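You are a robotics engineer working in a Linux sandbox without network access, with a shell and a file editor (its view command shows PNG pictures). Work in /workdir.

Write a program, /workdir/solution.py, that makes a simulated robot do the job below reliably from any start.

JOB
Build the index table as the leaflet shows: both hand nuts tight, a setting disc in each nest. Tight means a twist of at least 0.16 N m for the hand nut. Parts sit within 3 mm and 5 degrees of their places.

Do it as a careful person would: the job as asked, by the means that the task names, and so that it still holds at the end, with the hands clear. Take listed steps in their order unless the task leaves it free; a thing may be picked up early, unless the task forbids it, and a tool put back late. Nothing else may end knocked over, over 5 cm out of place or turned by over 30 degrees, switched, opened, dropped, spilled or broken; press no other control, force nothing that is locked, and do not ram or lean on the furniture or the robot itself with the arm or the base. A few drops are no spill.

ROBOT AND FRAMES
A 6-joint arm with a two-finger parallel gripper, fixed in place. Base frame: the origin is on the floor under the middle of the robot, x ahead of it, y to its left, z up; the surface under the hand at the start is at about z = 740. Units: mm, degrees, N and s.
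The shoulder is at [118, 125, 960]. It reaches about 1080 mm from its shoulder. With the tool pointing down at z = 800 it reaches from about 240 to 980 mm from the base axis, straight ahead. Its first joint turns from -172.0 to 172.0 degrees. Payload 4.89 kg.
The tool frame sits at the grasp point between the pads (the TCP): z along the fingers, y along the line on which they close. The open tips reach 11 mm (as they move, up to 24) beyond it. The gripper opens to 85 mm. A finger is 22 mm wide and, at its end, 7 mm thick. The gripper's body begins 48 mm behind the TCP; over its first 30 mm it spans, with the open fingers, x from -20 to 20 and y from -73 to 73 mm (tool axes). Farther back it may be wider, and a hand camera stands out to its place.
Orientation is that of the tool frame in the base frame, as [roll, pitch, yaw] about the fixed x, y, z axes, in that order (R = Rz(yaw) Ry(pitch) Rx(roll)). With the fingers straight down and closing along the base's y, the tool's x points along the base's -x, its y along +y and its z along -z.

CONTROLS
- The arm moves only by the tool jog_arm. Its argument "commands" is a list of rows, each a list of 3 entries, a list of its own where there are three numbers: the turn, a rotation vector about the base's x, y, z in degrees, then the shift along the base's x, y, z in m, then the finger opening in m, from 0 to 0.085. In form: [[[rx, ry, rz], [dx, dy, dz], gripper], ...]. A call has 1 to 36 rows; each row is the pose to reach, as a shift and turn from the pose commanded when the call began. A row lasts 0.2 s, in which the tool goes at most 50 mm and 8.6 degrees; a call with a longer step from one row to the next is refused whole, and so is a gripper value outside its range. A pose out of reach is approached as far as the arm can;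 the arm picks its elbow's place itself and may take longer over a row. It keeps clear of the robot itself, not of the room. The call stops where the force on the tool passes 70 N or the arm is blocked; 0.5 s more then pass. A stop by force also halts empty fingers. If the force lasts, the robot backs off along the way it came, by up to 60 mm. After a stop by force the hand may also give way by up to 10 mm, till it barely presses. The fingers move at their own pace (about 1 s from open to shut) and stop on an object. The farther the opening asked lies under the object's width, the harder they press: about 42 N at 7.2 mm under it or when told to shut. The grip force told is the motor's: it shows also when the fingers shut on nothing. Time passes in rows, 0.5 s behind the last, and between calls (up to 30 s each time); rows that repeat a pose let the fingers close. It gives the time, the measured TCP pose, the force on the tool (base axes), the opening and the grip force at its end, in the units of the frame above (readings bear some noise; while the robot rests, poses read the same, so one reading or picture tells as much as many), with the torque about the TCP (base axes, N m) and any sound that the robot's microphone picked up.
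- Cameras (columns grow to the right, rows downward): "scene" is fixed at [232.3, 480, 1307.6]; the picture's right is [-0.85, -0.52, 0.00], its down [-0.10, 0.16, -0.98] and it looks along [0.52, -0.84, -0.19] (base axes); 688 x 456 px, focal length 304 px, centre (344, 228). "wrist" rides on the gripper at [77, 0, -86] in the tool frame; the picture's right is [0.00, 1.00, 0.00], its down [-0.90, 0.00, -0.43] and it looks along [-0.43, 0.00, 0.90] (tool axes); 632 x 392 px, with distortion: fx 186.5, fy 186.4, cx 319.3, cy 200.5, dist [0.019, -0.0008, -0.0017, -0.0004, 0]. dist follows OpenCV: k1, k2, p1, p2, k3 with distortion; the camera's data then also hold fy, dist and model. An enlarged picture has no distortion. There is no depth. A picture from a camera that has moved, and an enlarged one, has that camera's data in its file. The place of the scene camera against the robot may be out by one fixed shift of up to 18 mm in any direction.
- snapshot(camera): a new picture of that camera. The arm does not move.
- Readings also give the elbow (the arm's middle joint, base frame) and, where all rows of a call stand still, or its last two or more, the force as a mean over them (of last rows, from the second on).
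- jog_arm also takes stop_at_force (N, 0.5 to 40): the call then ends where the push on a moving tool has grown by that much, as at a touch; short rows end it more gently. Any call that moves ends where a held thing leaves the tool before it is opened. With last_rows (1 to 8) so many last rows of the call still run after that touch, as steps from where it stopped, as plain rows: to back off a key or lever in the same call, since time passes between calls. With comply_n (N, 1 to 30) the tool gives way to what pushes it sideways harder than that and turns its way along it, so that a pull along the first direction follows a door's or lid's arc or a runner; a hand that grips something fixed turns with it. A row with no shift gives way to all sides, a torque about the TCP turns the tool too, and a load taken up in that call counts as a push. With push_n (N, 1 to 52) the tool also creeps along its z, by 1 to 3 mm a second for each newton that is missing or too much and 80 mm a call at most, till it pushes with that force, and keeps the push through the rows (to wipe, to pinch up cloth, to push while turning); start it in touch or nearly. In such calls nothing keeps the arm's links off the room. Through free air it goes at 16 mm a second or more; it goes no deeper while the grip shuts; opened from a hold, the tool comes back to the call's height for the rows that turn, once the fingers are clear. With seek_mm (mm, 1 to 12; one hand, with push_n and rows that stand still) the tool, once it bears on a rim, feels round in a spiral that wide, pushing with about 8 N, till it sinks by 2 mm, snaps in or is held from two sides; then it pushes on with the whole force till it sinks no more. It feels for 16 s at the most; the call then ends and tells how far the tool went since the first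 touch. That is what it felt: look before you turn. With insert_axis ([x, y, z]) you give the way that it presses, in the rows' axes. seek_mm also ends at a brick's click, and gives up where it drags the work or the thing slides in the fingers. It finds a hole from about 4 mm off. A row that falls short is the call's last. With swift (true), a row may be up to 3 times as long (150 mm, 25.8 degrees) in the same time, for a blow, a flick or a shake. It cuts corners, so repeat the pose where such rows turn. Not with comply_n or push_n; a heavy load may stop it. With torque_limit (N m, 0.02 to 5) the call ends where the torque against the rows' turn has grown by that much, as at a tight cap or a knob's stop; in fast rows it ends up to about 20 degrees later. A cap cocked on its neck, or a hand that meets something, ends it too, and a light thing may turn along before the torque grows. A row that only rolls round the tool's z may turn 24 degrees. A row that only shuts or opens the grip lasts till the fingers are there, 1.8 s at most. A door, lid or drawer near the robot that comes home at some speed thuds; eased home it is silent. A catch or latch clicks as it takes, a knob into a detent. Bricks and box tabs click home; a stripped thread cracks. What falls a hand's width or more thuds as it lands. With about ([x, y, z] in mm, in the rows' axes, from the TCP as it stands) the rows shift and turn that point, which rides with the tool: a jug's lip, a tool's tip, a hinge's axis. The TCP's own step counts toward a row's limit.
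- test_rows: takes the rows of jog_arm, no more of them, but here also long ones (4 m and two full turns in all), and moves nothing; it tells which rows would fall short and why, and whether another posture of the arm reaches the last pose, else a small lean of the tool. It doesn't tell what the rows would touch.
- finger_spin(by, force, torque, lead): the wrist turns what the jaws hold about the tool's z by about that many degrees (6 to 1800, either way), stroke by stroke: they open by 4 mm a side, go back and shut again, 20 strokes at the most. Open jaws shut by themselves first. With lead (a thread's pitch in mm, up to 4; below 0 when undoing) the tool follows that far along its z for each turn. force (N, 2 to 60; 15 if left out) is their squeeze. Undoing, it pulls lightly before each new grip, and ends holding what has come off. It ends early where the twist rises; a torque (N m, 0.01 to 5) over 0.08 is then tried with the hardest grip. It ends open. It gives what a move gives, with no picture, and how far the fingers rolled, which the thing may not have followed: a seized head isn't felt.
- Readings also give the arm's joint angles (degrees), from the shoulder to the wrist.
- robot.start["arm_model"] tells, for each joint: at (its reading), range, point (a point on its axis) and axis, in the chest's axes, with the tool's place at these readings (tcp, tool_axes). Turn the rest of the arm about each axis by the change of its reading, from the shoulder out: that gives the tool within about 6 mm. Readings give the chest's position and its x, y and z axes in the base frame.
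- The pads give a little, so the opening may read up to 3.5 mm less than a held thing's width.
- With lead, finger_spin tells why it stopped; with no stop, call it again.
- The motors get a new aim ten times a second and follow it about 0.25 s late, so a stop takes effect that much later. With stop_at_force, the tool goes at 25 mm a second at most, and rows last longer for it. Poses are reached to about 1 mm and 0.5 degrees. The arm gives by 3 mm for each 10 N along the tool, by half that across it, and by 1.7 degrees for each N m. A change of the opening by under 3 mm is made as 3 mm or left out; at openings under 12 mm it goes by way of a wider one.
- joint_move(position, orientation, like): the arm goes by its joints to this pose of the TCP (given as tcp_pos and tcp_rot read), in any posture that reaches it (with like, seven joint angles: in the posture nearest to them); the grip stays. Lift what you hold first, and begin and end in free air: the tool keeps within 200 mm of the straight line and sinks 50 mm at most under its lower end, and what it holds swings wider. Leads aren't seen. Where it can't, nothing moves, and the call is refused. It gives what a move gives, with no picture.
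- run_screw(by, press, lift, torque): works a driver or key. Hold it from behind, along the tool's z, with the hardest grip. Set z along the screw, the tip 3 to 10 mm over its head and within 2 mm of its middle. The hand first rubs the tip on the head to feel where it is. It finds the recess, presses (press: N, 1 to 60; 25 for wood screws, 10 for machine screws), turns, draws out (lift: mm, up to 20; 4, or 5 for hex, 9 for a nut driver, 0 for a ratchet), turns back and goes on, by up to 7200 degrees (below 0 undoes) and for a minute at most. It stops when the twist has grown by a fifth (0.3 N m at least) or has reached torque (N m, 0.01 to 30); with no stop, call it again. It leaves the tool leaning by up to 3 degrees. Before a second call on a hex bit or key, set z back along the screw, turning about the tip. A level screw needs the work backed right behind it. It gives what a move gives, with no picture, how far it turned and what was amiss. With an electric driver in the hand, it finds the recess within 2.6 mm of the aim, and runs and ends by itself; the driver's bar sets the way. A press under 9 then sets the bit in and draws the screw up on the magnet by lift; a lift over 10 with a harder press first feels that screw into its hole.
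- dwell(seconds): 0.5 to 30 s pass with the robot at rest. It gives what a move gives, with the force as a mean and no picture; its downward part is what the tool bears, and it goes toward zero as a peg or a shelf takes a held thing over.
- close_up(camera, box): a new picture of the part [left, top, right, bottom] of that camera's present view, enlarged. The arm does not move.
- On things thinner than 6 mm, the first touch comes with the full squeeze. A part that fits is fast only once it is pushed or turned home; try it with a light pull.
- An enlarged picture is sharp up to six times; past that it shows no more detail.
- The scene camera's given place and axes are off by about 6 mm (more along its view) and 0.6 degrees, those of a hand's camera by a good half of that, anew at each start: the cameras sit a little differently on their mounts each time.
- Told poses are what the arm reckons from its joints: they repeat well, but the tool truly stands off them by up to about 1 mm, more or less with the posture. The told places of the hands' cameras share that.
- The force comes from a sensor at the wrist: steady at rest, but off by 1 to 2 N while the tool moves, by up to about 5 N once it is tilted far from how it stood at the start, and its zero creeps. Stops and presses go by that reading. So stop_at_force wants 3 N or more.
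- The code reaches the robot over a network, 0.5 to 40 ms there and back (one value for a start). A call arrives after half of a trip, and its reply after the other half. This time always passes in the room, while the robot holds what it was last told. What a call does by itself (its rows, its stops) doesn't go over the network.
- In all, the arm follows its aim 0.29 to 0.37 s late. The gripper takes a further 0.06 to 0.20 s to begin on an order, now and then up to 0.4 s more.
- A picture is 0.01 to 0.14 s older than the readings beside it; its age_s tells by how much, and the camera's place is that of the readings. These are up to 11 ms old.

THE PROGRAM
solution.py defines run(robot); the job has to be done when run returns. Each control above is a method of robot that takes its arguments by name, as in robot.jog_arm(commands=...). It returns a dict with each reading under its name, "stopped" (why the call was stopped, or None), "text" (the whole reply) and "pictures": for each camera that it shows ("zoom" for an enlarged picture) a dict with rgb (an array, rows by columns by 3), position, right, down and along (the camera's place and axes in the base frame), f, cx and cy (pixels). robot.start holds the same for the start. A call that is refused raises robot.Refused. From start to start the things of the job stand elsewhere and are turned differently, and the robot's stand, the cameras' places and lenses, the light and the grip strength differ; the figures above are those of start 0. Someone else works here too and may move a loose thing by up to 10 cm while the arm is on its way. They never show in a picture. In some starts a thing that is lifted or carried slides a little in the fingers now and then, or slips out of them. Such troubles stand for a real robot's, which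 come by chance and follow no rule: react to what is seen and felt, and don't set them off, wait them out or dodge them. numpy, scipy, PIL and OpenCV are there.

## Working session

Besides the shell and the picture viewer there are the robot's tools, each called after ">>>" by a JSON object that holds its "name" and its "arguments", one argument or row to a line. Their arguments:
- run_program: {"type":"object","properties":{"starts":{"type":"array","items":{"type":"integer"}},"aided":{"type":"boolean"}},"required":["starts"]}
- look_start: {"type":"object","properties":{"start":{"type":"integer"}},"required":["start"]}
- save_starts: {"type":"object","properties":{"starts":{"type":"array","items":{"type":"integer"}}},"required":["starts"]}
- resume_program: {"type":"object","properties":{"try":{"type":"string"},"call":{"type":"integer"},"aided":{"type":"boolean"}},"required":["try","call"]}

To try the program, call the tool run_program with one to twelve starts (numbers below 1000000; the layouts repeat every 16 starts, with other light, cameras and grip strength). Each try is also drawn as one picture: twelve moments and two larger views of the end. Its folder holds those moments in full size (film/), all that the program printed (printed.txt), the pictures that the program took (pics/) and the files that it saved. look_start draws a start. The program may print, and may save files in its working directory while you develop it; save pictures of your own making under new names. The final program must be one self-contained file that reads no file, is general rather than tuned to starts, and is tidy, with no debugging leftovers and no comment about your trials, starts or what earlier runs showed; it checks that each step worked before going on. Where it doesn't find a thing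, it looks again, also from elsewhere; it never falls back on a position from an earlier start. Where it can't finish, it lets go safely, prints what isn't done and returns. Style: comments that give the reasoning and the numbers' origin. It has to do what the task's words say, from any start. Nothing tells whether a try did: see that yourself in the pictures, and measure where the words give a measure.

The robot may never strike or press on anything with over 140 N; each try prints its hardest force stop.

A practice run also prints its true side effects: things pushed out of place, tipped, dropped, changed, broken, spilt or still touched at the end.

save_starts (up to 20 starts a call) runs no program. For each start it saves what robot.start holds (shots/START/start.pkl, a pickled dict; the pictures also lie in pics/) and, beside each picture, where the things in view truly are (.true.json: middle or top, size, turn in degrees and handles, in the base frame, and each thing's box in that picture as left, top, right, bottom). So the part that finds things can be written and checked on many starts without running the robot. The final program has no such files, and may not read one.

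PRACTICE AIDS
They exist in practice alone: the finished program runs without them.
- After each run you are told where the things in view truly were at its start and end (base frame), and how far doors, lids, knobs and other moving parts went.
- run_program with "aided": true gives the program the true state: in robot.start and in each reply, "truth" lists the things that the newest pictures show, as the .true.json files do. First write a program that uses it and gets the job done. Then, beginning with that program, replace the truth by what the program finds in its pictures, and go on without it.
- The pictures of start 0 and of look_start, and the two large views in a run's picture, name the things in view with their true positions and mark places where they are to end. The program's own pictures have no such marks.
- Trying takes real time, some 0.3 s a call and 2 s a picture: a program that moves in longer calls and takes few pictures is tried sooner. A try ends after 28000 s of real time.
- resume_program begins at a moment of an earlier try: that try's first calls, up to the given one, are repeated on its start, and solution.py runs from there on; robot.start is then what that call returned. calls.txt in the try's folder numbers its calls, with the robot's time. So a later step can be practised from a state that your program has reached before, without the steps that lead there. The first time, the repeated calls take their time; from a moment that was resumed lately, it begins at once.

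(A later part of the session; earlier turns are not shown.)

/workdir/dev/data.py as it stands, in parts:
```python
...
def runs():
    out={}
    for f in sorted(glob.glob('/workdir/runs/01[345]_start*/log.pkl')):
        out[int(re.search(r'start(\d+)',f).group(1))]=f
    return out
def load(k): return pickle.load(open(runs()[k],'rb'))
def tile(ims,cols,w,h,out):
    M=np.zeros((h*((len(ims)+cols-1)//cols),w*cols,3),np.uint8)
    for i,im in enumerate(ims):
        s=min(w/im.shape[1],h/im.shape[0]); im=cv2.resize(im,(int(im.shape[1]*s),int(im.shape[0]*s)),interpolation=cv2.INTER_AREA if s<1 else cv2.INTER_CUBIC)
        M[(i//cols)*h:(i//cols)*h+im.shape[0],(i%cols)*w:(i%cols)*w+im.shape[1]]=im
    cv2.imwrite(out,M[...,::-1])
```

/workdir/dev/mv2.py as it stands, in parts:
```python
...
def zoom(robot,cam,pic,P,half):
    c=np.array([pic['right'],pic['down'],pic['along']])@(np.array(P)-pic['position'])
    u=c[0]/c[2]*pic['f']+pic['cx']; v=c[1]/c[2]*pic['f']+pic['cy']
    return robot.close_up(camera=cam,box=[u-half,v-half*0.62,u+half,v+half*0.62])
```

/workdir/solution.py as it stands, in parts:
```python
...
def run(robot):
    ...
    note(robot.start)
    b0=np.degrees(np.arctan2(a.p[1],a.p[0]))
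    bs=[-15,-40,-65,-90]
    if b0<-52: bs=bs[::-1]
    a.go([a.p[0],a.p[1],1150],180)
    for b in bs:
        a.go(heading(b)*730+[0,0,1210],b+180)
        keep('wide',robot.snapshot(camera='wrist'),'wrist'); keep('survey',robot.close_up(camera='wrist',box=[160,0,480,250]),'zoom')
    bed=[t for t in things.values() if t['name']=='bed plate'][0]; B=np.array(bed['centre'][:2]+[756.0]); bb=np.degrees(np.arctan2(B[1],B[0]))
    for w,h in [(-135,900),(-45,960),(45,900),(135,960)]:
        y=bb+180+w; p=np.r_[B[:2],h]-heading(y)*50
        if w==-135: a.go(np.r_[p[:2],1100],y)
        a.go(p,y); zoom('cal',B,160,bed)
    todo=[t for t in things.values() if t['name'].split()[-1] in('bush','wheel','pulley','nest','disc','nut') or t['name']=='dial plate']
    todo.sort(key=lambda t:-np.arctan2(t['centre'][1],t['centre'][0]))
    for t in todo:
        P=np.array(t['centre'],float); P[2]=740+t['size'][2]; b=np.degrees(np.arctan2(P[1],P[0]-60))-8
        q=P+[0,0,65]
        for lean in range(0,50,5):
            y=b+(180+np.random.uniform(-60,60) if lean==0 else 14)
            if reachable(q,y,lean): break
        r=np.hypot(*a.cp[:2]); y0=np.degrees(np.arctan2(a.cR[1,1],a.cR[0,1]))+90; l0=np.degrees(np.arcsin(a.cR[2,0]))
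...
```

View /workdir/pics/a.png

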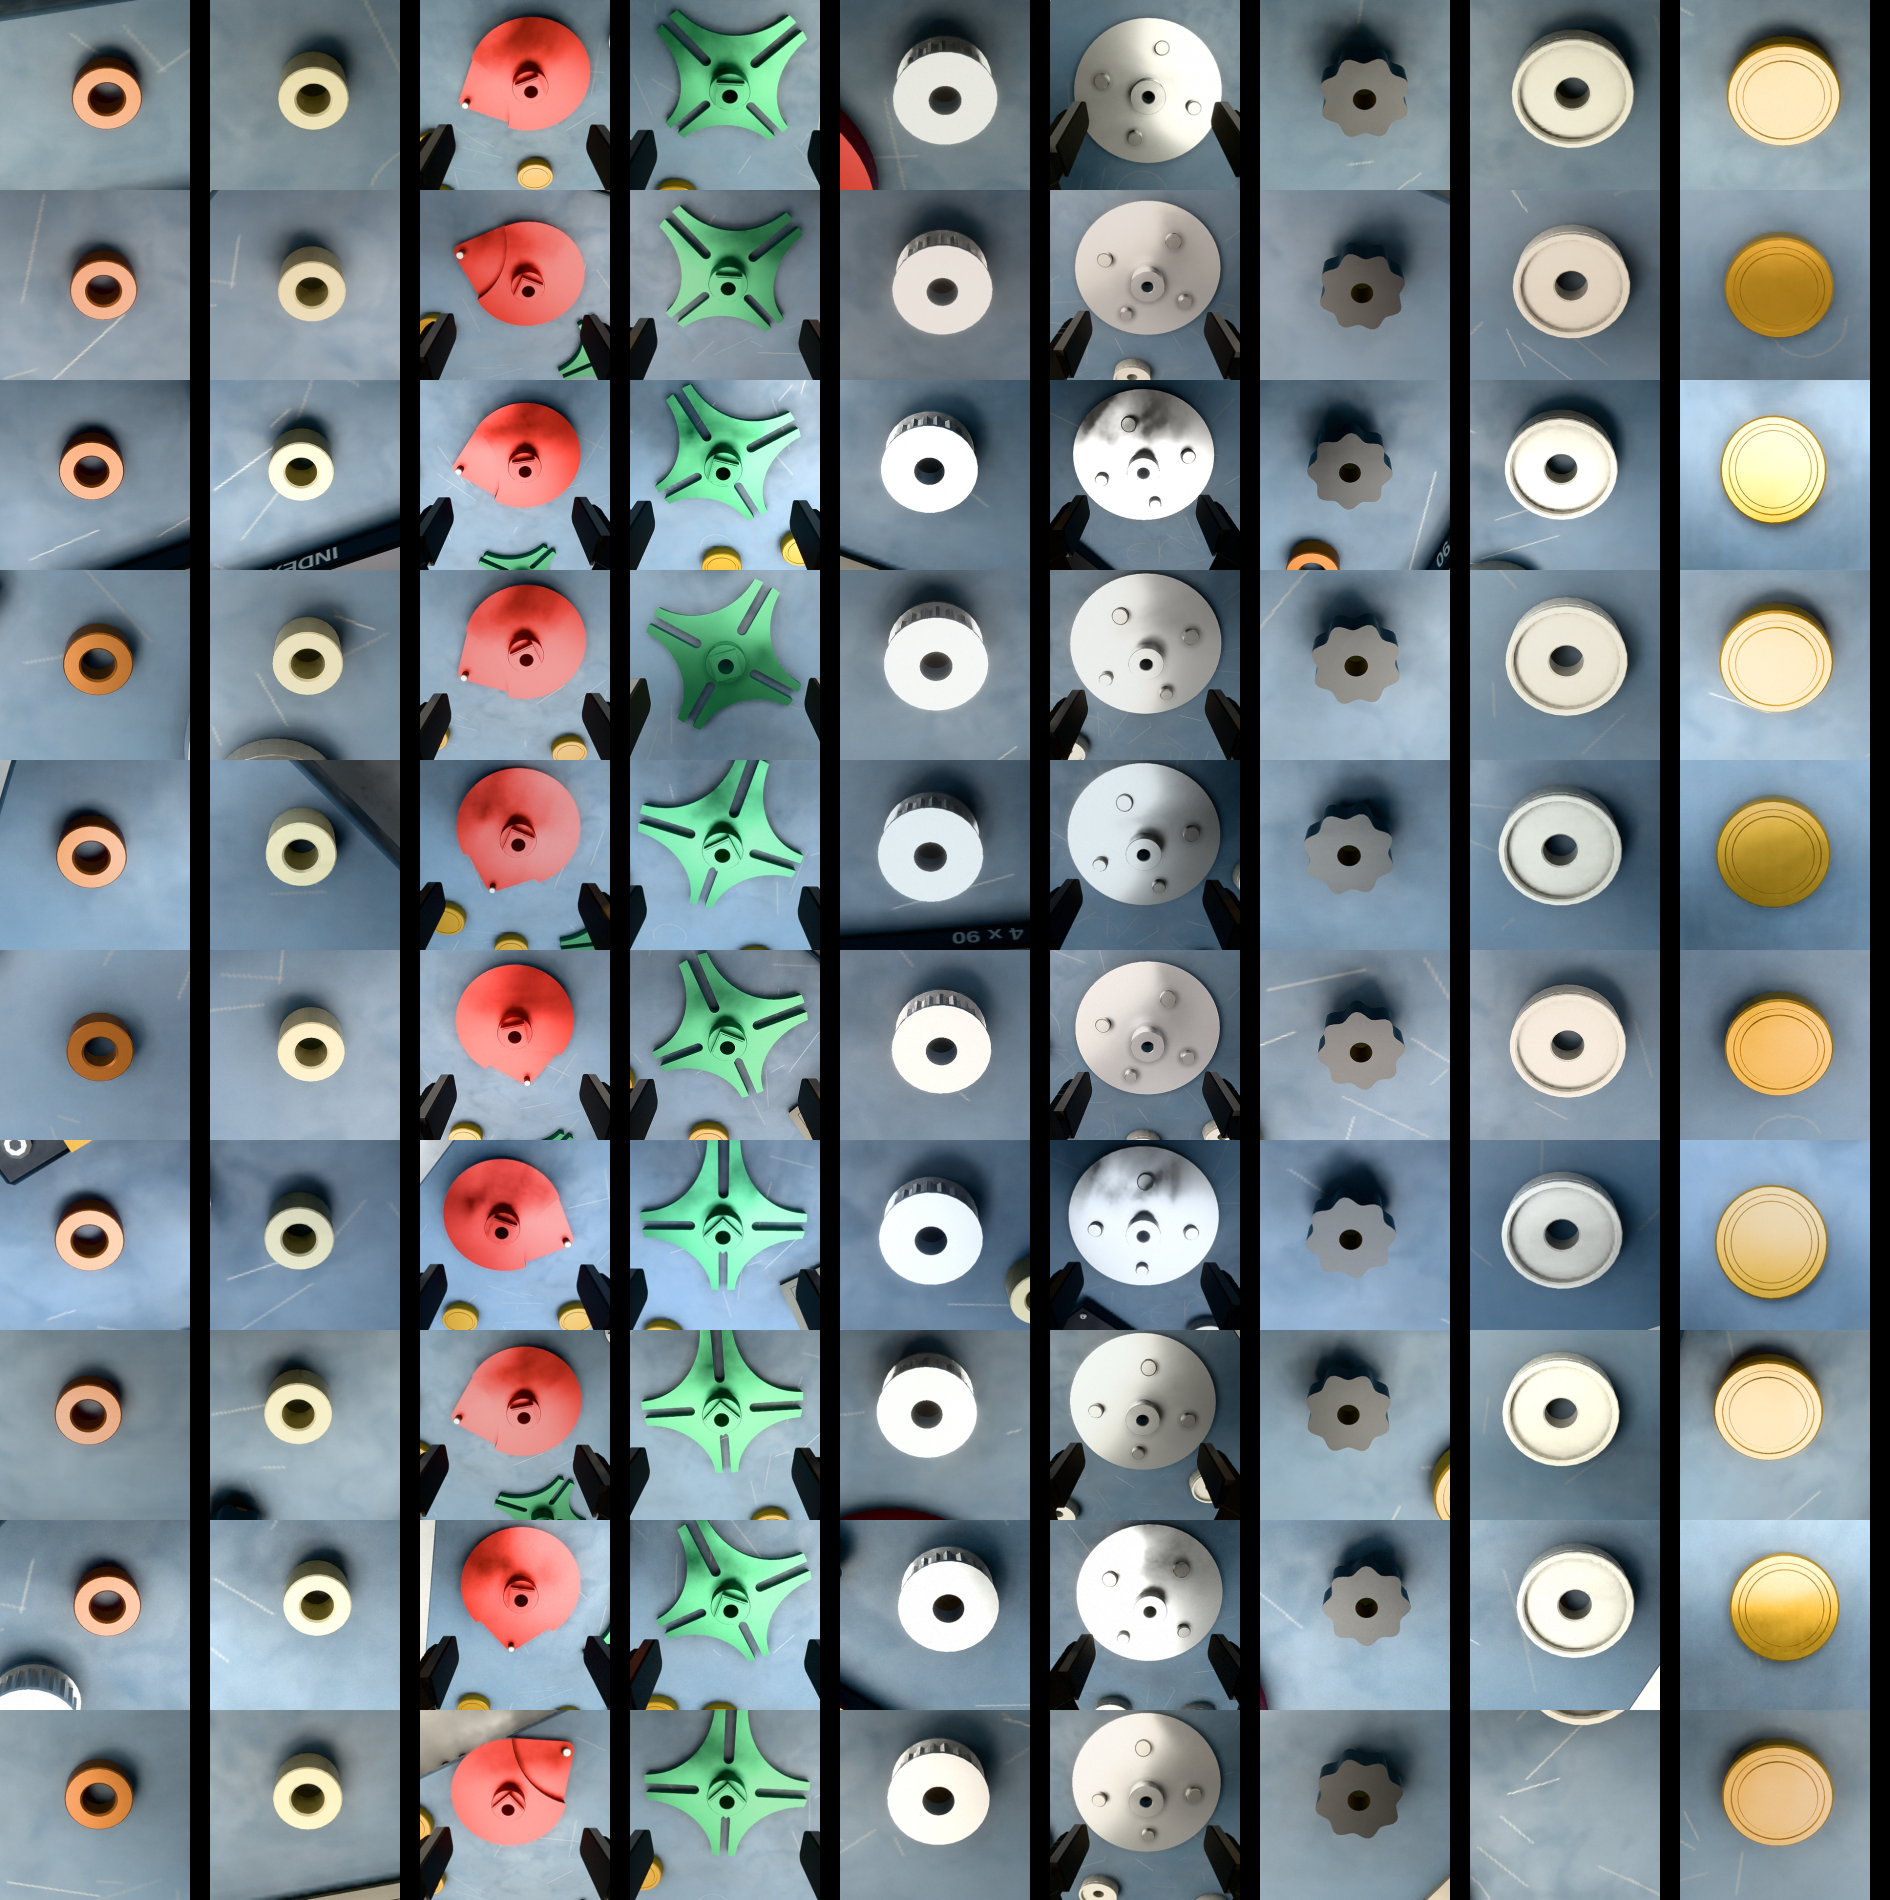

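```bash
cd /workdir; cat > dev/vis.py <<'E'
import numpy as np, cv2
from scipy.spatial.transform import Rotation
TABLE=740.0
def wrap(a, period=360.0): return (a + period/2) % period - period/2
def heading(a):
    a=np.radians(a); return np.stack([np.cos(a), np.sin(a), 0*a],-1)
def turn(rv): return Rotation.from_rotvec(rv,degrees=True).as_matrix()
def tip(w): return 11+(np.sqrt(57.15**2-(37.2-(85-w)/2)**2)-43.3)*13/13.6

def chain(p):
    p=np.asarray(p,float); d=np.diff(p,axis=0)
    return np.c_[(p[1:]+p[:-1])/2, d/np.linalg.norm(d,axis=1,keepdims=True)]
def arc(r,z,at=(0,0),span=(0,360),n=None):
    a=np.linspace(*span,(n or 40)+1); t=(a[1:]+a[:-1])/2
    return np.c_[r*heading(t)+[at[0],at[1],z],heading(t+90)]
def line(a,b,z,n): return chain(np.c_[np.linspace(a,b,n+1),np.full(n+1,z)])
def repeat(e,n):
    return np.vstack([np.c_[e[:,:3]@turn([0,0,a]).T,e[:,3:]@turn([0,0,a]).T] for a in np.arange(n)*360/n])
def mirror(e): return np.vstack([e,e*[1,-1,1,1,-1,1]])
def lobes(r0,r1,z):
    a=np.arange(97)*3.75; return chain(heading(a)*(r0+r1*np.cos(np.radians(8*a)))[:,None]+[0,0,z])
D=np.sqrt(.5)
def diag(e): return np.c_[e[:,:3]@turn([0,0,45]).T,e[:,3:]@turn([0,0,45]).T]
MODELS={
 'short bush':dict(round=dict(o=arc(12.5,10),b=arc(7.2,10,n=30)),other={},solids=[(0,0,13,0,10)],period=0),
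 'tall bush':dict(round=dict(o=arc(12.5,16),b=arc(7.2,16,n=30)),other={},solids=[(0,0,13,0,16)],period=0),
 'toothed pulley':dict(round=dict(o=arc(20,20,n=50),b=arc(6.3,20,n=30)),other={},solids=[(0,0,20,0,20)],period=0),
 'disc nest':dict(round=dict(o=arc(28.2,16,n=60),i=arc(25.6,16,n=40),b=arc(8.3,12,n=40)),other={},solids=[(0,0,28.5,0,12)],period=0),
 'setting disc':dict(round=dict(o=arc(24.1,12,n=80)),other={},solids=[(0,0,25,0,12)],period=0),
 'hand nut':dict(round=dict(b=arc(4.3,21,n=30)),other=dict(o=lobes(15.55,1.45,21)),solids=[(0,0,17,0,21)],period=45),
 'driver wheel':dict(round=dict(b=arc(6.25,39,n=30)),other=dict(o=arc(61,15,span=(48,312),n=70),n=mirror(line((46,38.8),(74,7),5,14)),p=arc(3.2,15,(74.25,0),n=16)),solids=[(0,0,17,0,32),(0,0,13,32,39),(-10,0,51,0,15)],period=360),
 'star wheel':dict(round=dict(b=arc(6.2,31,n=30)),other=dict(a=repeat(arc(61.5,8,(105,0),(143,217),20),4),s=repeat(diag(mirror(line((32,4.3),(72,4.3),8,10))),4)),solids=[(0,0,17,0,24),(0,0,13,24,31)],period=90),
 'dial plate':dict(round=dict(o=arc(82.3,8,n=70),h=arc(17.5,26,n=30),b=arc(6.6,25.1,n=30)),other=dict(p=repeat(arc(7.2,16,(52.5*D,52.5*D),n=24),4)),solids=[(0,0,18,8,25)],period=90),
 'bed plate':dict(round={},other=dict(s0=line((105,-70),(105,70),16.3,30),s1=line((126,70),(126,-70),16.3,30),
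     l=mirror(line((-140,75),(140,75),14.5,40)),e=repeat(line((150,-68),(150,68),14.5,20),2),
     c=mirror(repeat(arc(4.2,19,(139,63.5),n=12),2)),t0=arc(3,97,(-55,0),n=20),t1=arc(3,92,(50,0),n=20)),solids=[(-55,0,7,16,83),(50,0,7,16,78)],period=360),
}
for m in MODELS.values():
    g={**m['round'],**m['other']}; m['edges']=np.vstack(list(g.values())); m['group']=np.concatenate([[k]*len(v) for k,v in g.items()]); m['nround']=sum(len(v) for v in m['round'].values())

def attitude(pose): return turn([pose[4],pose[5],0])@turn([0,0,pose[3]])
class View:
    def __init__(s,pic,tcp,axes,opening,mount):
        s.rgb=pic['rgb']; s.eye0=np.array(pic['position'],float)
        u,_,vt=np.linalg.svd(np.array([pic['right'],pic['down'],pic['along']],float)); s.axes0=u@vt
        s.f=np.array([pic['f'],pic.get('fy',pic['f'])]); s.c=np.array([pic['cx'],pic['cy']]); s.dist=pic.get('dist')
        s.tcp,s.tool,s.opening=tcp,axes,opening; s.set(mount)
        s.img=cv2.GaussianBlur(np.sqrt(s.rgb.astype(np.float32)*255),(0,0),1.0); s._field={}
    def set(s,mount):
        s.eye=s.eye0+mount[:3]@s.axes0; s.axes=turn(mount[3:])@s.axes0
    def project(s,P):
        c=(P-s.eye)@s.axes.T; xy=c[...,:2]/np.maximum(c[...,2:],1e-3)
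        if s.dist is not None:
            k1,k2,p1,p2,_=s.dist; r2=np.minimum((xy**2).sum(-1,keepdims=True),9); p=np.array([p2,p1])
            xy=xy*(1+k1*r2+k2*r2**2+2*(xy@p)[...,None])+r2*p
        return xy*s.f+s.c
    def scale(s,P): return s.f[0]/((P-s.eye)@s.axes[2])
    def sees(s,P,solids=()):
        uv=s.project(P); h,w=s.rgb.shape[:2]
        ok=(uv>3).all(-1)&(uv<[w-4,h-4]).all(-1)
        d=s.eye-P
        for x,y,r,z0,z1 in solids:
            t0,t1=(np.clip((z-P[...,2])/d[...,2],0,1) for z in (z0,z1-0.5))
            q=P[...,:2]-[x,y]; t=np.clip(-(q*d[...,:2]).sum(-1)/((d[...,:2]**2).sum(-1)+1e-9),t0,t1)
            ok&=(t1<=t0)|(np.linalg.norm(q+t[...,None]*d[...,:2],axis=-1)>r+0.5)
        e=(s.eye-s.tcp)@s.tool; q=(P-s.tcp)@s.tool-e; end=tip(s.opening)+2
        for x in (13,6,0,-6,-13):
            t=(x-e[0])/np.minimum(q[...,0],-1e-6); y=np.abs(e[1]+t*q[...,1])-s.opening/2; back=end-e[2]-t*q[...,2]
            ok&=~((t<1)&(back>0)&((back>55)|((y>-1.5)&(y<12+1.0*back))))
        return ok
    def field(s,blur):
        blur=round(float(blur),1)
        if blur not in s._field:
            im=cv2.GaussianBlur(s.img,(0,0),blur/2); gx=cv2.Sobel(im,-1,1,0)/8; gy=cv2.Sobel(im,-1,0,1)/8
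            xx,yy,xy=(gx*gx).sum(2),(gy*gy).sum(2),(gx*gy).sum(2)
            f=np.dstack([xx-yy,2*xy])/(xx+yy+(25/(1.5+blur/2))**2/4)[...,None]
            s._field[blur]=cv2.GaussianBlur(f,(0,0),blur/2)
        return s._field[blur]
def sample(img,uv):
    flat=uv.reshape(-1,2).astype(np.float32); n=len(flat); flat=np.pad(flat,((0,-n%1024),(0,0))).reshape(-1,1024,2)
    out=cv2.remap(img,flat,None,cv2.INTER_LINEAR)
    return out.reshape((-1,)+img.shape[2:])[:n].reshape(uv.shape[:-1]+img.shape[2:])
def placed(e,pose):
    R=attitude(pose); return e[:,:3]@R.T+pose[:3], e[:,3:]@R.T
def solids_at(m,pose):
    R=attitude(pose); return [(*(R@[x,y,(z0+z1)/2]+pose[:3])[:2],r,z0+pose[2],z1+pose[2]) for x,y,r,z0,z1 in m['solids']]
def normals(v,P,T):
    t=v.project(P+0.1*T)-v.project(P); t/=np.linalg.norm(t,axis=-1,keepdims=True)+1e-9
    return t[...,::-1]*[1,-1]
def match(v,e,pose,shifts,step,solids):
    P,T=placed(e,pose); ok=v.sees(P,solids); n=normals(v,P,T)[ok]
    f=sample(v.field(max(1,step*v.scale(pose[:3]))),v.project(P[ok]+shifts[:,None]))
    return (f*np.c_[n[:,0]**2-n[:,1]**2,2*n[:,0]*n[:,1]]).sum((1,2))/max(ok.sum(),len(e)/3)
def grid(reach,step):
    g=np.arange(-round(reach/step),round(reach/step)+1)*step
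    return np.stack(np.meshgrid(g,g,[0.0]),-1).reshape(-1,3)
def search(v,m,pose,reach,yaws=None,solids=(),step=1.2):
    pose=np.array(pose,float); spots=[np.zeros(3)]
    if m['nround'] and reach>3:
        g=grid(reach,step); sc=match(v,m['edges'][:m['nround']],pose,g,step,solids); spots=[]
        for _ in range(3):
            spots.append(g[sc.argmax()]); sc[np.linalg.norm(g-spots[-1],axis=1)<5]=-1
        reach=2*step
    if yaws is None:
        size=np.linalg.norm(m['edges'][:,:2],axis=1).max()
        yaws=np.arange(0,m['period'],np.degrees(2*step/size)) if m['period'] else [0]
    best=(-9,None); g=grid(reach,step)
    for spot in spots:
        for a in yaws:
            p=pose+[*spot,a,0,0]; sc=match(v,m['edges'],p,g,step,list(solids)+solids_at(m,p))
            if sc.max()>best[0]: best=(sc.max(),p+[*g[sc.argmax()],0,0,0])
    return best[1],best[0]
def edges_near(v,P,T,window):
    uv=v.project(P); n=normals(v,P,T); w=max(window*v.scale(P.mean(0)),1.5); s=np.arange(-np.ceil(2*w)-2,np.ceil(2*w)+3)/2
    prof=sample(v.img,uv[:,None]+s[:,None]*n[:,None]); g=np.linalg.norm(prof[:,2:]-prof[:,:-2],axis=2); s=s[1:-1]
    peak=(g[:,1:-1]>=g[:,:-2])&(g[:,1:-1]>g[:,2:])
    k=(peak*g[:,1:-1]*np.exp(-(s[1:-1]/w)**2)).argmax(1); i=np.arange(len(P))
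    a,b,c=g[i,k],g[i,k+1],g[i,k+2]
    off=s[k+1]+np.clip(0.25*(a-c)/np.minimum(a-2*b+c,-1e-6),-.5,.5)
    return uv+off[:,None]*n,n,peak[i,k]*b**2/(b**2+5**2)
def fit(views,m,pose,sigma,solids=(),mount=None,windows=(2,1.2,.8,.6),detail=False,centre=None):
    x0=np.r_[pose,np.zeros(6) if mount is None else mount]; sigma=np.r_[sigma,np.zeros(12)][:12]; free=np.flatnonzero(sigma); x=x0.copy()
    if centre is not None: x0[:len(centre)]=centre
    def residuals(x,obs):
        if mount is not None:
            for v in views: v.set(x[6:])
        P,_=placed(m['edges'],x)
        return np.concatenate([((v.project(P[ok])-q)*n).sum(1)/v.scale(P[ok]) for v,ok,q,n,_ in obs])
    for window in windows:
        P,T=placed(m['edges'],x); obs=[]
        for v in views:
            ok=v.sees(P,list(solids)+solids_at(m,x))
            if ok.sum()>=10: obs.append((v,ok,*edges_near(v,P[ok],T[ok],window)))
        if not obs: return x[:6],0.0
        strength=np.concatenate([o[4] for o in obs]); r=residuals(x,obs)
        J=np.stack([(residuals(x+0.01*np.eye(12)[k],obs)-r)/0.01 for k in free],1); d=np.zeros(len(free))
        for _ in range(6):
            w=strength/(1+((r+J@d)/(window/3))**2)**2/0.5**2
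            d=np.linalg.solve(J.T@(J*w[:,None])+np.diag(sigma[free]**-2.0),-J.T@(w*r)-(x-x0)[free]/sigma[free]**2)
        x[free]+=d; r=residuals(x,obs)
    tol=max(0.45,0.8/views[0].scale(x[:3]))
    q=(strength*(np.abs(r)<tol)).sum()/max(len(r),len(m['edges'])/3)
    if detail: return x,q,r,strength,np.concatenate([np.flatnonzero(o[1]) for o in obs])
    return (x[:6] if mount is None else x),q
def draw(v,m,pose,solids=(),z=1):
    im=cv2.resize(v.rgb,None,fx=z,fy=z,interpolation=cv2.INTER_CUBIC); P,_=placed(m['edges'],pose); ok=v.sees(P,list(solids)+solids_at(m,pose))
    for (a,b),o in zip((v.project(P)+.5)*z-.5,ok): cv2.circle(im,(int(a*16),int(b*16)),14,(255,0,255) if o else (0,255,255),-1,cv2.LINE_AA,4)
    return im
E
cat > dev/t_cal.py <<'E'
import sys,time; sys.path.insert(0,'/workdir/dev')
from vis import *; import data,pickle
def mk(l,mount): return View(l[3],np.array(l[1]),Rotation.from_euler('xyz',l[2],degrees=True).as_matrix(),85,mount)
if __name__=='__main__':
  out={}; ims=[]; m=MODELS['bed plate']; st={}
  for k in data.runs():
    log,th=data.load(k); t0=time.time()
    L=[l for l in log if l[0]=='cal']; b=L[0][4]; vs=[mk(l,np.zeros(6)) for l in L]
    pose=np.array(b['centre'][:2]+[740,b['yaw'],0,0],float)
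    x,q,r,s,idx=fit(vs,m,pose,[20,20,.5,5,0,0,6,6,8,1,1,1],mount=np.zeros(6),windows=(10,8,6,4,3,2,1.2,.8,.8),detail=True)
    print(k,'q%.2f'%q,(x[:4]-pose[:4]).round(2),x[6:].round(2),'%.1fs'%(time.time()-t0))
    for v in vs:
        p,q=fit([v],m,x[:6],[5,5,0,2,0,0],windows=(1,.8)); print('      ',(p-x[:6])[[0,1,3]].round(2),end='')
    print()
    for g in set(m['group']): st.setdefault(g,[]).append(r[(m['group'][idx]==g)&(s>.5)])
    out[k]=x; ims.append(draw(vs[k%4],m,x[:6],z=1))
  for g in st: r=np.concatenate(st[g]); print(g,len(r),np.percentile(r,[10,25,50,75,90]).round(2))
  pickle.dump(out,open('/workdir/dev/cal.pkl','wb')); data.tile(ims[:6],3,632,389,'/workdir/pics/a.png')
E
python3 dev/t_cal.py
```

```text
1 q0.86 [ 0.09  0.04  0.03 -0.25] [-3.17 -0.53  6.34 -0.12  0.13 -0.03] 0.1s
       [-0.04 -0.   -0.06]       [ 0.04 -0.01 -0.06]       [-0.22 -0.16 -0.04]       [0.19 0.16 0.05]
3 q0.87 [ 0.42  0.22  0.01 -0.51] [-1.96 -1.53 -0.36 -0.21  0.11  0.47] 0.1s
       [ 0.13 -0.07  0.04]       [-0.02  0.01 -0.01]       [-0.02 -0.08 -0.04]       [-0.09  0.12  0.01]
0 q0.90 [ 0.55  0.33 -0.04  0.25] [ 2.11  1.21 -6.36  0.26 -0.01  0.01] 0.1s
       [0.07 0.06 0.03]       [ 0.02 -0.06  0.  ]       [-0.19 -0.32 -0.08]       [-0.1   0.06 -0.02]
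12 q0.84 [-0.36 -0.85  0.03  0.28] [-1.62 -0.25  6.37  0.19 -0.38  0.02] 0.1s
       [ 0.07 -0.03 -0.05]       [ 0.18 -0.19  0.07]       [-0.11  0.02  0.01]       [-0.02  0.11  0.02]
2 q0.87 [-1.4  -0.36  0.01 -0.49] [2.06 0.19 7.47 0.05 0.22 0.31] 0.0s
       [0.1  0.01 0.04]       [ 0.08 -0.11  0.08]       [ 0.08 -0.08 -0.09]       [-0.21  0.09  0.09]
4 q0.86 [-0.03  0.59 -0.02  0.23] [-1.33 -2.51 -1.53 -0.07 -0.05 -0.1 ] 0.1s
       [0.09 0.1  0.01]       [ 0.06 -0.08 -0.03]       [-0.01 -0.11 -0.05]       [-0.19  0.09 -0.03]
5 q0.87 [ 0.64 -0.15  0.02  0.13] [ 2.02 -1.28  4.48 -0.04  0.07  0.05] 0.1s
       [ 0.   -0.04 -0.01]       [0.   0.03 0.03]       [-0.22 -0.27 -0.16]       [0.02 0.04 0.  ]
6 q0.86 [ 0.52  1.24 -0.02  0.12] [ 3.64  4.6  -0.95 -0.02  0.11  0.3 ] 0.0s
       [ 0.08 -0.04 -0.05]       [ 0.03 -0.02  0.01]       [-0.35 -0.23  0.04]       [-0.01  0.06 -0.01]
7 q0.90 [-0.24  0.35 -0.01 -0.61] [-4.36  2.85  0.04  0.2  -0.07 -0.12] 0.0s
       [0.11 0.02 0.06]       [ 0.02 -0.07 -0.  ]       [ 0.03 -0.24 -0.04]       [-0.16  0.19  0.05]
8 q0.85 [ 0.39 -0.5   0.   -0.59] [-0.5   3.31  2.6  -0.16  0.3   0.14] 0.1s
       [ 0.08 -0.08 -0.01]       [-0.1   0.12  0.04]       [ 0.   -0.07 -0.09]       [-0.05  0.17  0.09]
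l 2874 [-0.45 -0.22 -0.03  0.19  0.39]
t1 785 [-0.3  -0.09  0.09  0.29  0.52]
t0 768 [-0.37 -0.13  0.1   0.38  0.62]
s0 1139 [-0.14 -0.05  0.04  0.15  0.28]
e 1258 [-0.3  -0.13  0.02  0.19  0.45]
s1 1047 [-0.13  0.02  0.17  0.46  0.65]
c 1256 [-1.03 -0.49 -0.03  0.4   0.9 ]
```

View /workdir/pics/a.png

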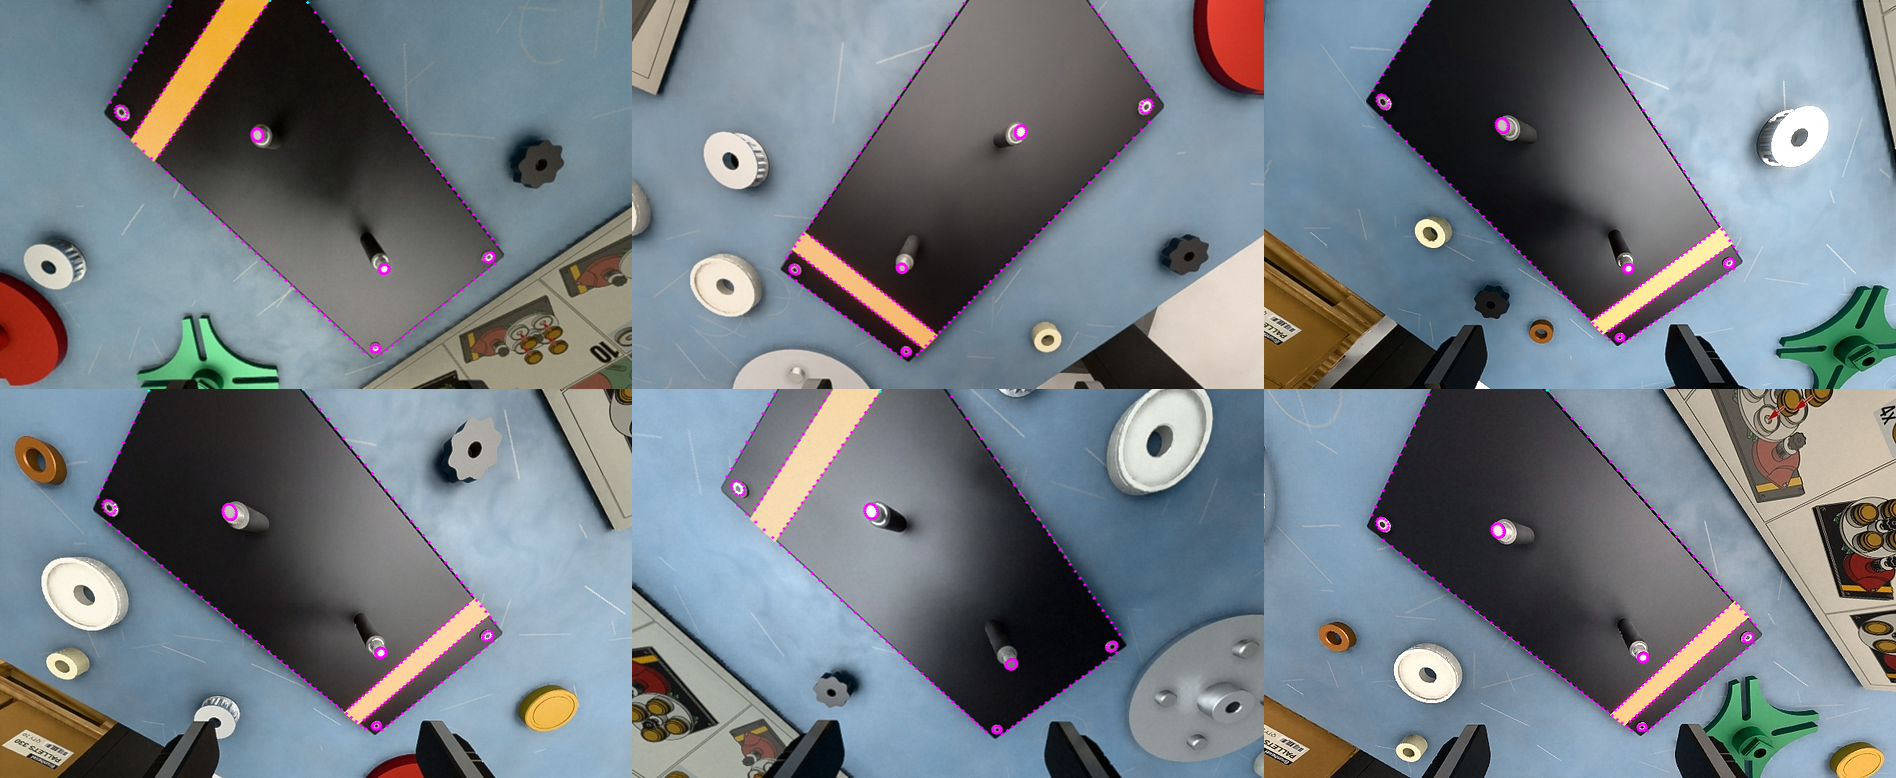

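```bash
cd /workdir; cat > dev/t_part.py <<'E'
import sys,time; sys.path.insert(0,'/workdir/dev')
from vis import *; import data,pickle
from t_cal import mk
cal=pickle.load(open('/workdir/dev/cal.pkl','rb')); rng=np.random.default_rng(0)
res={}; ims={}; st={}
for k in data.runs():
    log,th=data.load(k)
    for l in log:
        if l[0]!='part': continue
        t=l[4]; n=t['name']; m=MODELS[n]; v=mk(l,cal[k][6:]); t0=time.time()
        c=np.array(t['centre'][:2]+[740.0])-(11.3*heading(t['yaw']) if n=='driver wheel' else 0)
        p,sc=search(v,m,np.r_[c+[*rng.uniform(-8,8,2),0],0,0,0],14)
        x,q,r,s,idx=fit([v],m,p,[5,5,0.01,5 if m['period'] else 0,0,0],detail=True)
        xz,qz=fit([v],m,x[:6],[5,5,5,5 if m['period'] else 0,0,0])
        res.setdefault(n,[]).append([k,sc,q,*(x[:2]-c[:2]-cal[k][:2]*0),wrap(x[3]-t['yaw'],m['period']) if m['period'] else 0,xz[2]-740,time.time()-t0])
        ims.setdefault(n,[]).append(draw(v,m,x[:6],z=1.5)[:,150:-150])
        if q>.3:
          for g in set(m['group']):
            sel=(m['group'][idx]==g)&(s>.5)&(np.abs(r)<1); st.setdefault((n,g),[]).append(r[sel])
np.set_printoptions(precision=2,suppress=True,linewidth=150)
for n,a in res.items():
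    a=np.array(a); print(n,len(a),'med',np.median(a[:,1:],0),'\n     min',a[:,1:].min(0),'\n     max',a[:,1:].max(0))
for g in sorted(st): r=np.concatenate(st[g]); print(g[0],g[1],len(r),np.percentile(r,[10,25,50,75,90]).round(2))
data.tile([ims[n][1] for n in MODELS if n in ims],3,640,580,'/workdir/pics/a.png')
E
python3 dev/t_part.py
```

```text
disc nest 40 med [ 0.74  0.67 -0.04  0.45  0.    2.3   0.04] 
     min [ 0.06  0.1  -9.23 -1.    0.    0.56  0.03] 
     max [ 0.82  0.77  1.12 10.64  0.    3.    0.07]
dial plate 10 med [ 0.66  0.74  0.08  0.41  0.45 -0.08  0.12] 
     min [ 0.58  0.62 -0.55 -0.33 -0.75 -0.67  0.11] 
     max [0.69 0.76 0.69 1.4  0.7  0.38 0.13]
tall bush 10 med [ 0.77  0.66  0.2  -0.26  0.    5.42  0.04] 
     min [ 0.73  0.5  -0.56 -0.85  0.    5.02  0.04] 
     max [0.82 0.72 0.8  0.77 0.   5.84 0.06]
short bush 10 med [0.83 0.99 0.61 0.06 0.   0.14 0.05] 
     min [ 0.72  0.54 -0.88 -0.85  0.   -0.37  0.04] 
     max [0.87 0.99 1.25 0.79 0.   5.13 0.07]
star wheel 10 med [ 0.81  0.94  0.24  0.07 -0.08 -1.32  0.11] 
     min [ 0.77  0.77 -1.04 -0.67 -0.5  -1.87  0.1 ] 
     max [ 0.83  0.95  0.92  0.69  0.49 -0.82  0.12]
toothed pulley 10 med [ 0.84  0.99  0.75 -0.26  0.    0.65  0.06] 
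     min [ 0.82  0.98 -0.63 -0.83  0.    0.24  0.04] 
     max [0.87 0.99 1.28 1.54 0.   1.05 0.06]
setting disc 40 med [ 0.85  0.98  0.25  0.05  0.   -0.04  0.04] 
     min [ 0.81  0.77 -1.64 -0.8   0.   -0.78  0.03] 
     max [0.9  0.99 1.25 1.3  0.   3.7  0.06]
driver wheel 10 med [ 0.72  0.71  0.29  0.15 -0.34  0.52  0.33] 
     min [ 0.69  0.55 -1.37 -0.56 -5.52 -0.    0.31] 
     max [0.74 0.74 0.75 1.1  0.35 0.99 0.34]
hand nut 11 med [ 0.59  0.93  0.06 -0.22 -0.07  1.33  0.07] 
     min [ 0.51  0.82 -0.87 -0.66 -1.23  0.99  0.05] 
     max [0.68 0.96 1.52 0.6  0.65 1.72 0.09]
dial plate b 300 [-0.46 -0.3  -0.14  0.11  0.36]
dial plate h 233 [-0.4  -0.27  0.05  0.25  0.45]
dial plate o 670 [-0.24 -0.13 -0.03  0.05  0.19]
dial plate p 773 [-0.51 -0.19  0.04  0.28  0.54]
disc nest b 1560 [-0.26 -0.15 -0.03  0.06  0.17]
disc nest i 1261 [-0.45 -0.36 -0.25 -0.04  0.1 ]
disc nest o 2209 [0.09 0.2  0.44 0.56 0.67]
driver wheel b 300 [-0.46 -0.36 -0.15 -0.02  0.03]
driver wheel n 14 [-0.06  0.04  0.31  0.57  0.71]
driver wheel o 698 [-0.05  0.01  0.09  0.2   0.38]
driver wheel p 145 [-0.09  0.01  0.23  0.5   0.64]
hand nut b 330 [-0.09 -0.06 -0.03 -0.01  0.01]
hand nut o 1020 [0.03 0.07 0.12 0.19 0.25]
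setting disc o 3198 [-0.1  -0.06 -0.01  0.04  0.09]
short bush b 297 [-0.16 -0.1  -0.08 -0.04 -0.02]
short bush o 390 [-0.02  0.    0.03  0.06  0.1 ]
star wheel a 800 [0.12 0.21 0.29 0.38 0.45]
star wheel b 300 [-0.24 -0.17 -0.08 -0.01  0.06]
star wheel s 793 [-0.16 -0.07 -0.    0.08  0.16]
tall bush b 245 [-0.6  -0.47 -0.33 -0.09  0.06]
tall bush o 329 [-0.03  0.04  0.16  0.34  0.48]
toothed pulley b 300 [-0.07 -0.05 -0.02 -0.    0.01]
toothed pulley o 500 [0.01 0.05 0.09 0.13 0.17]
```

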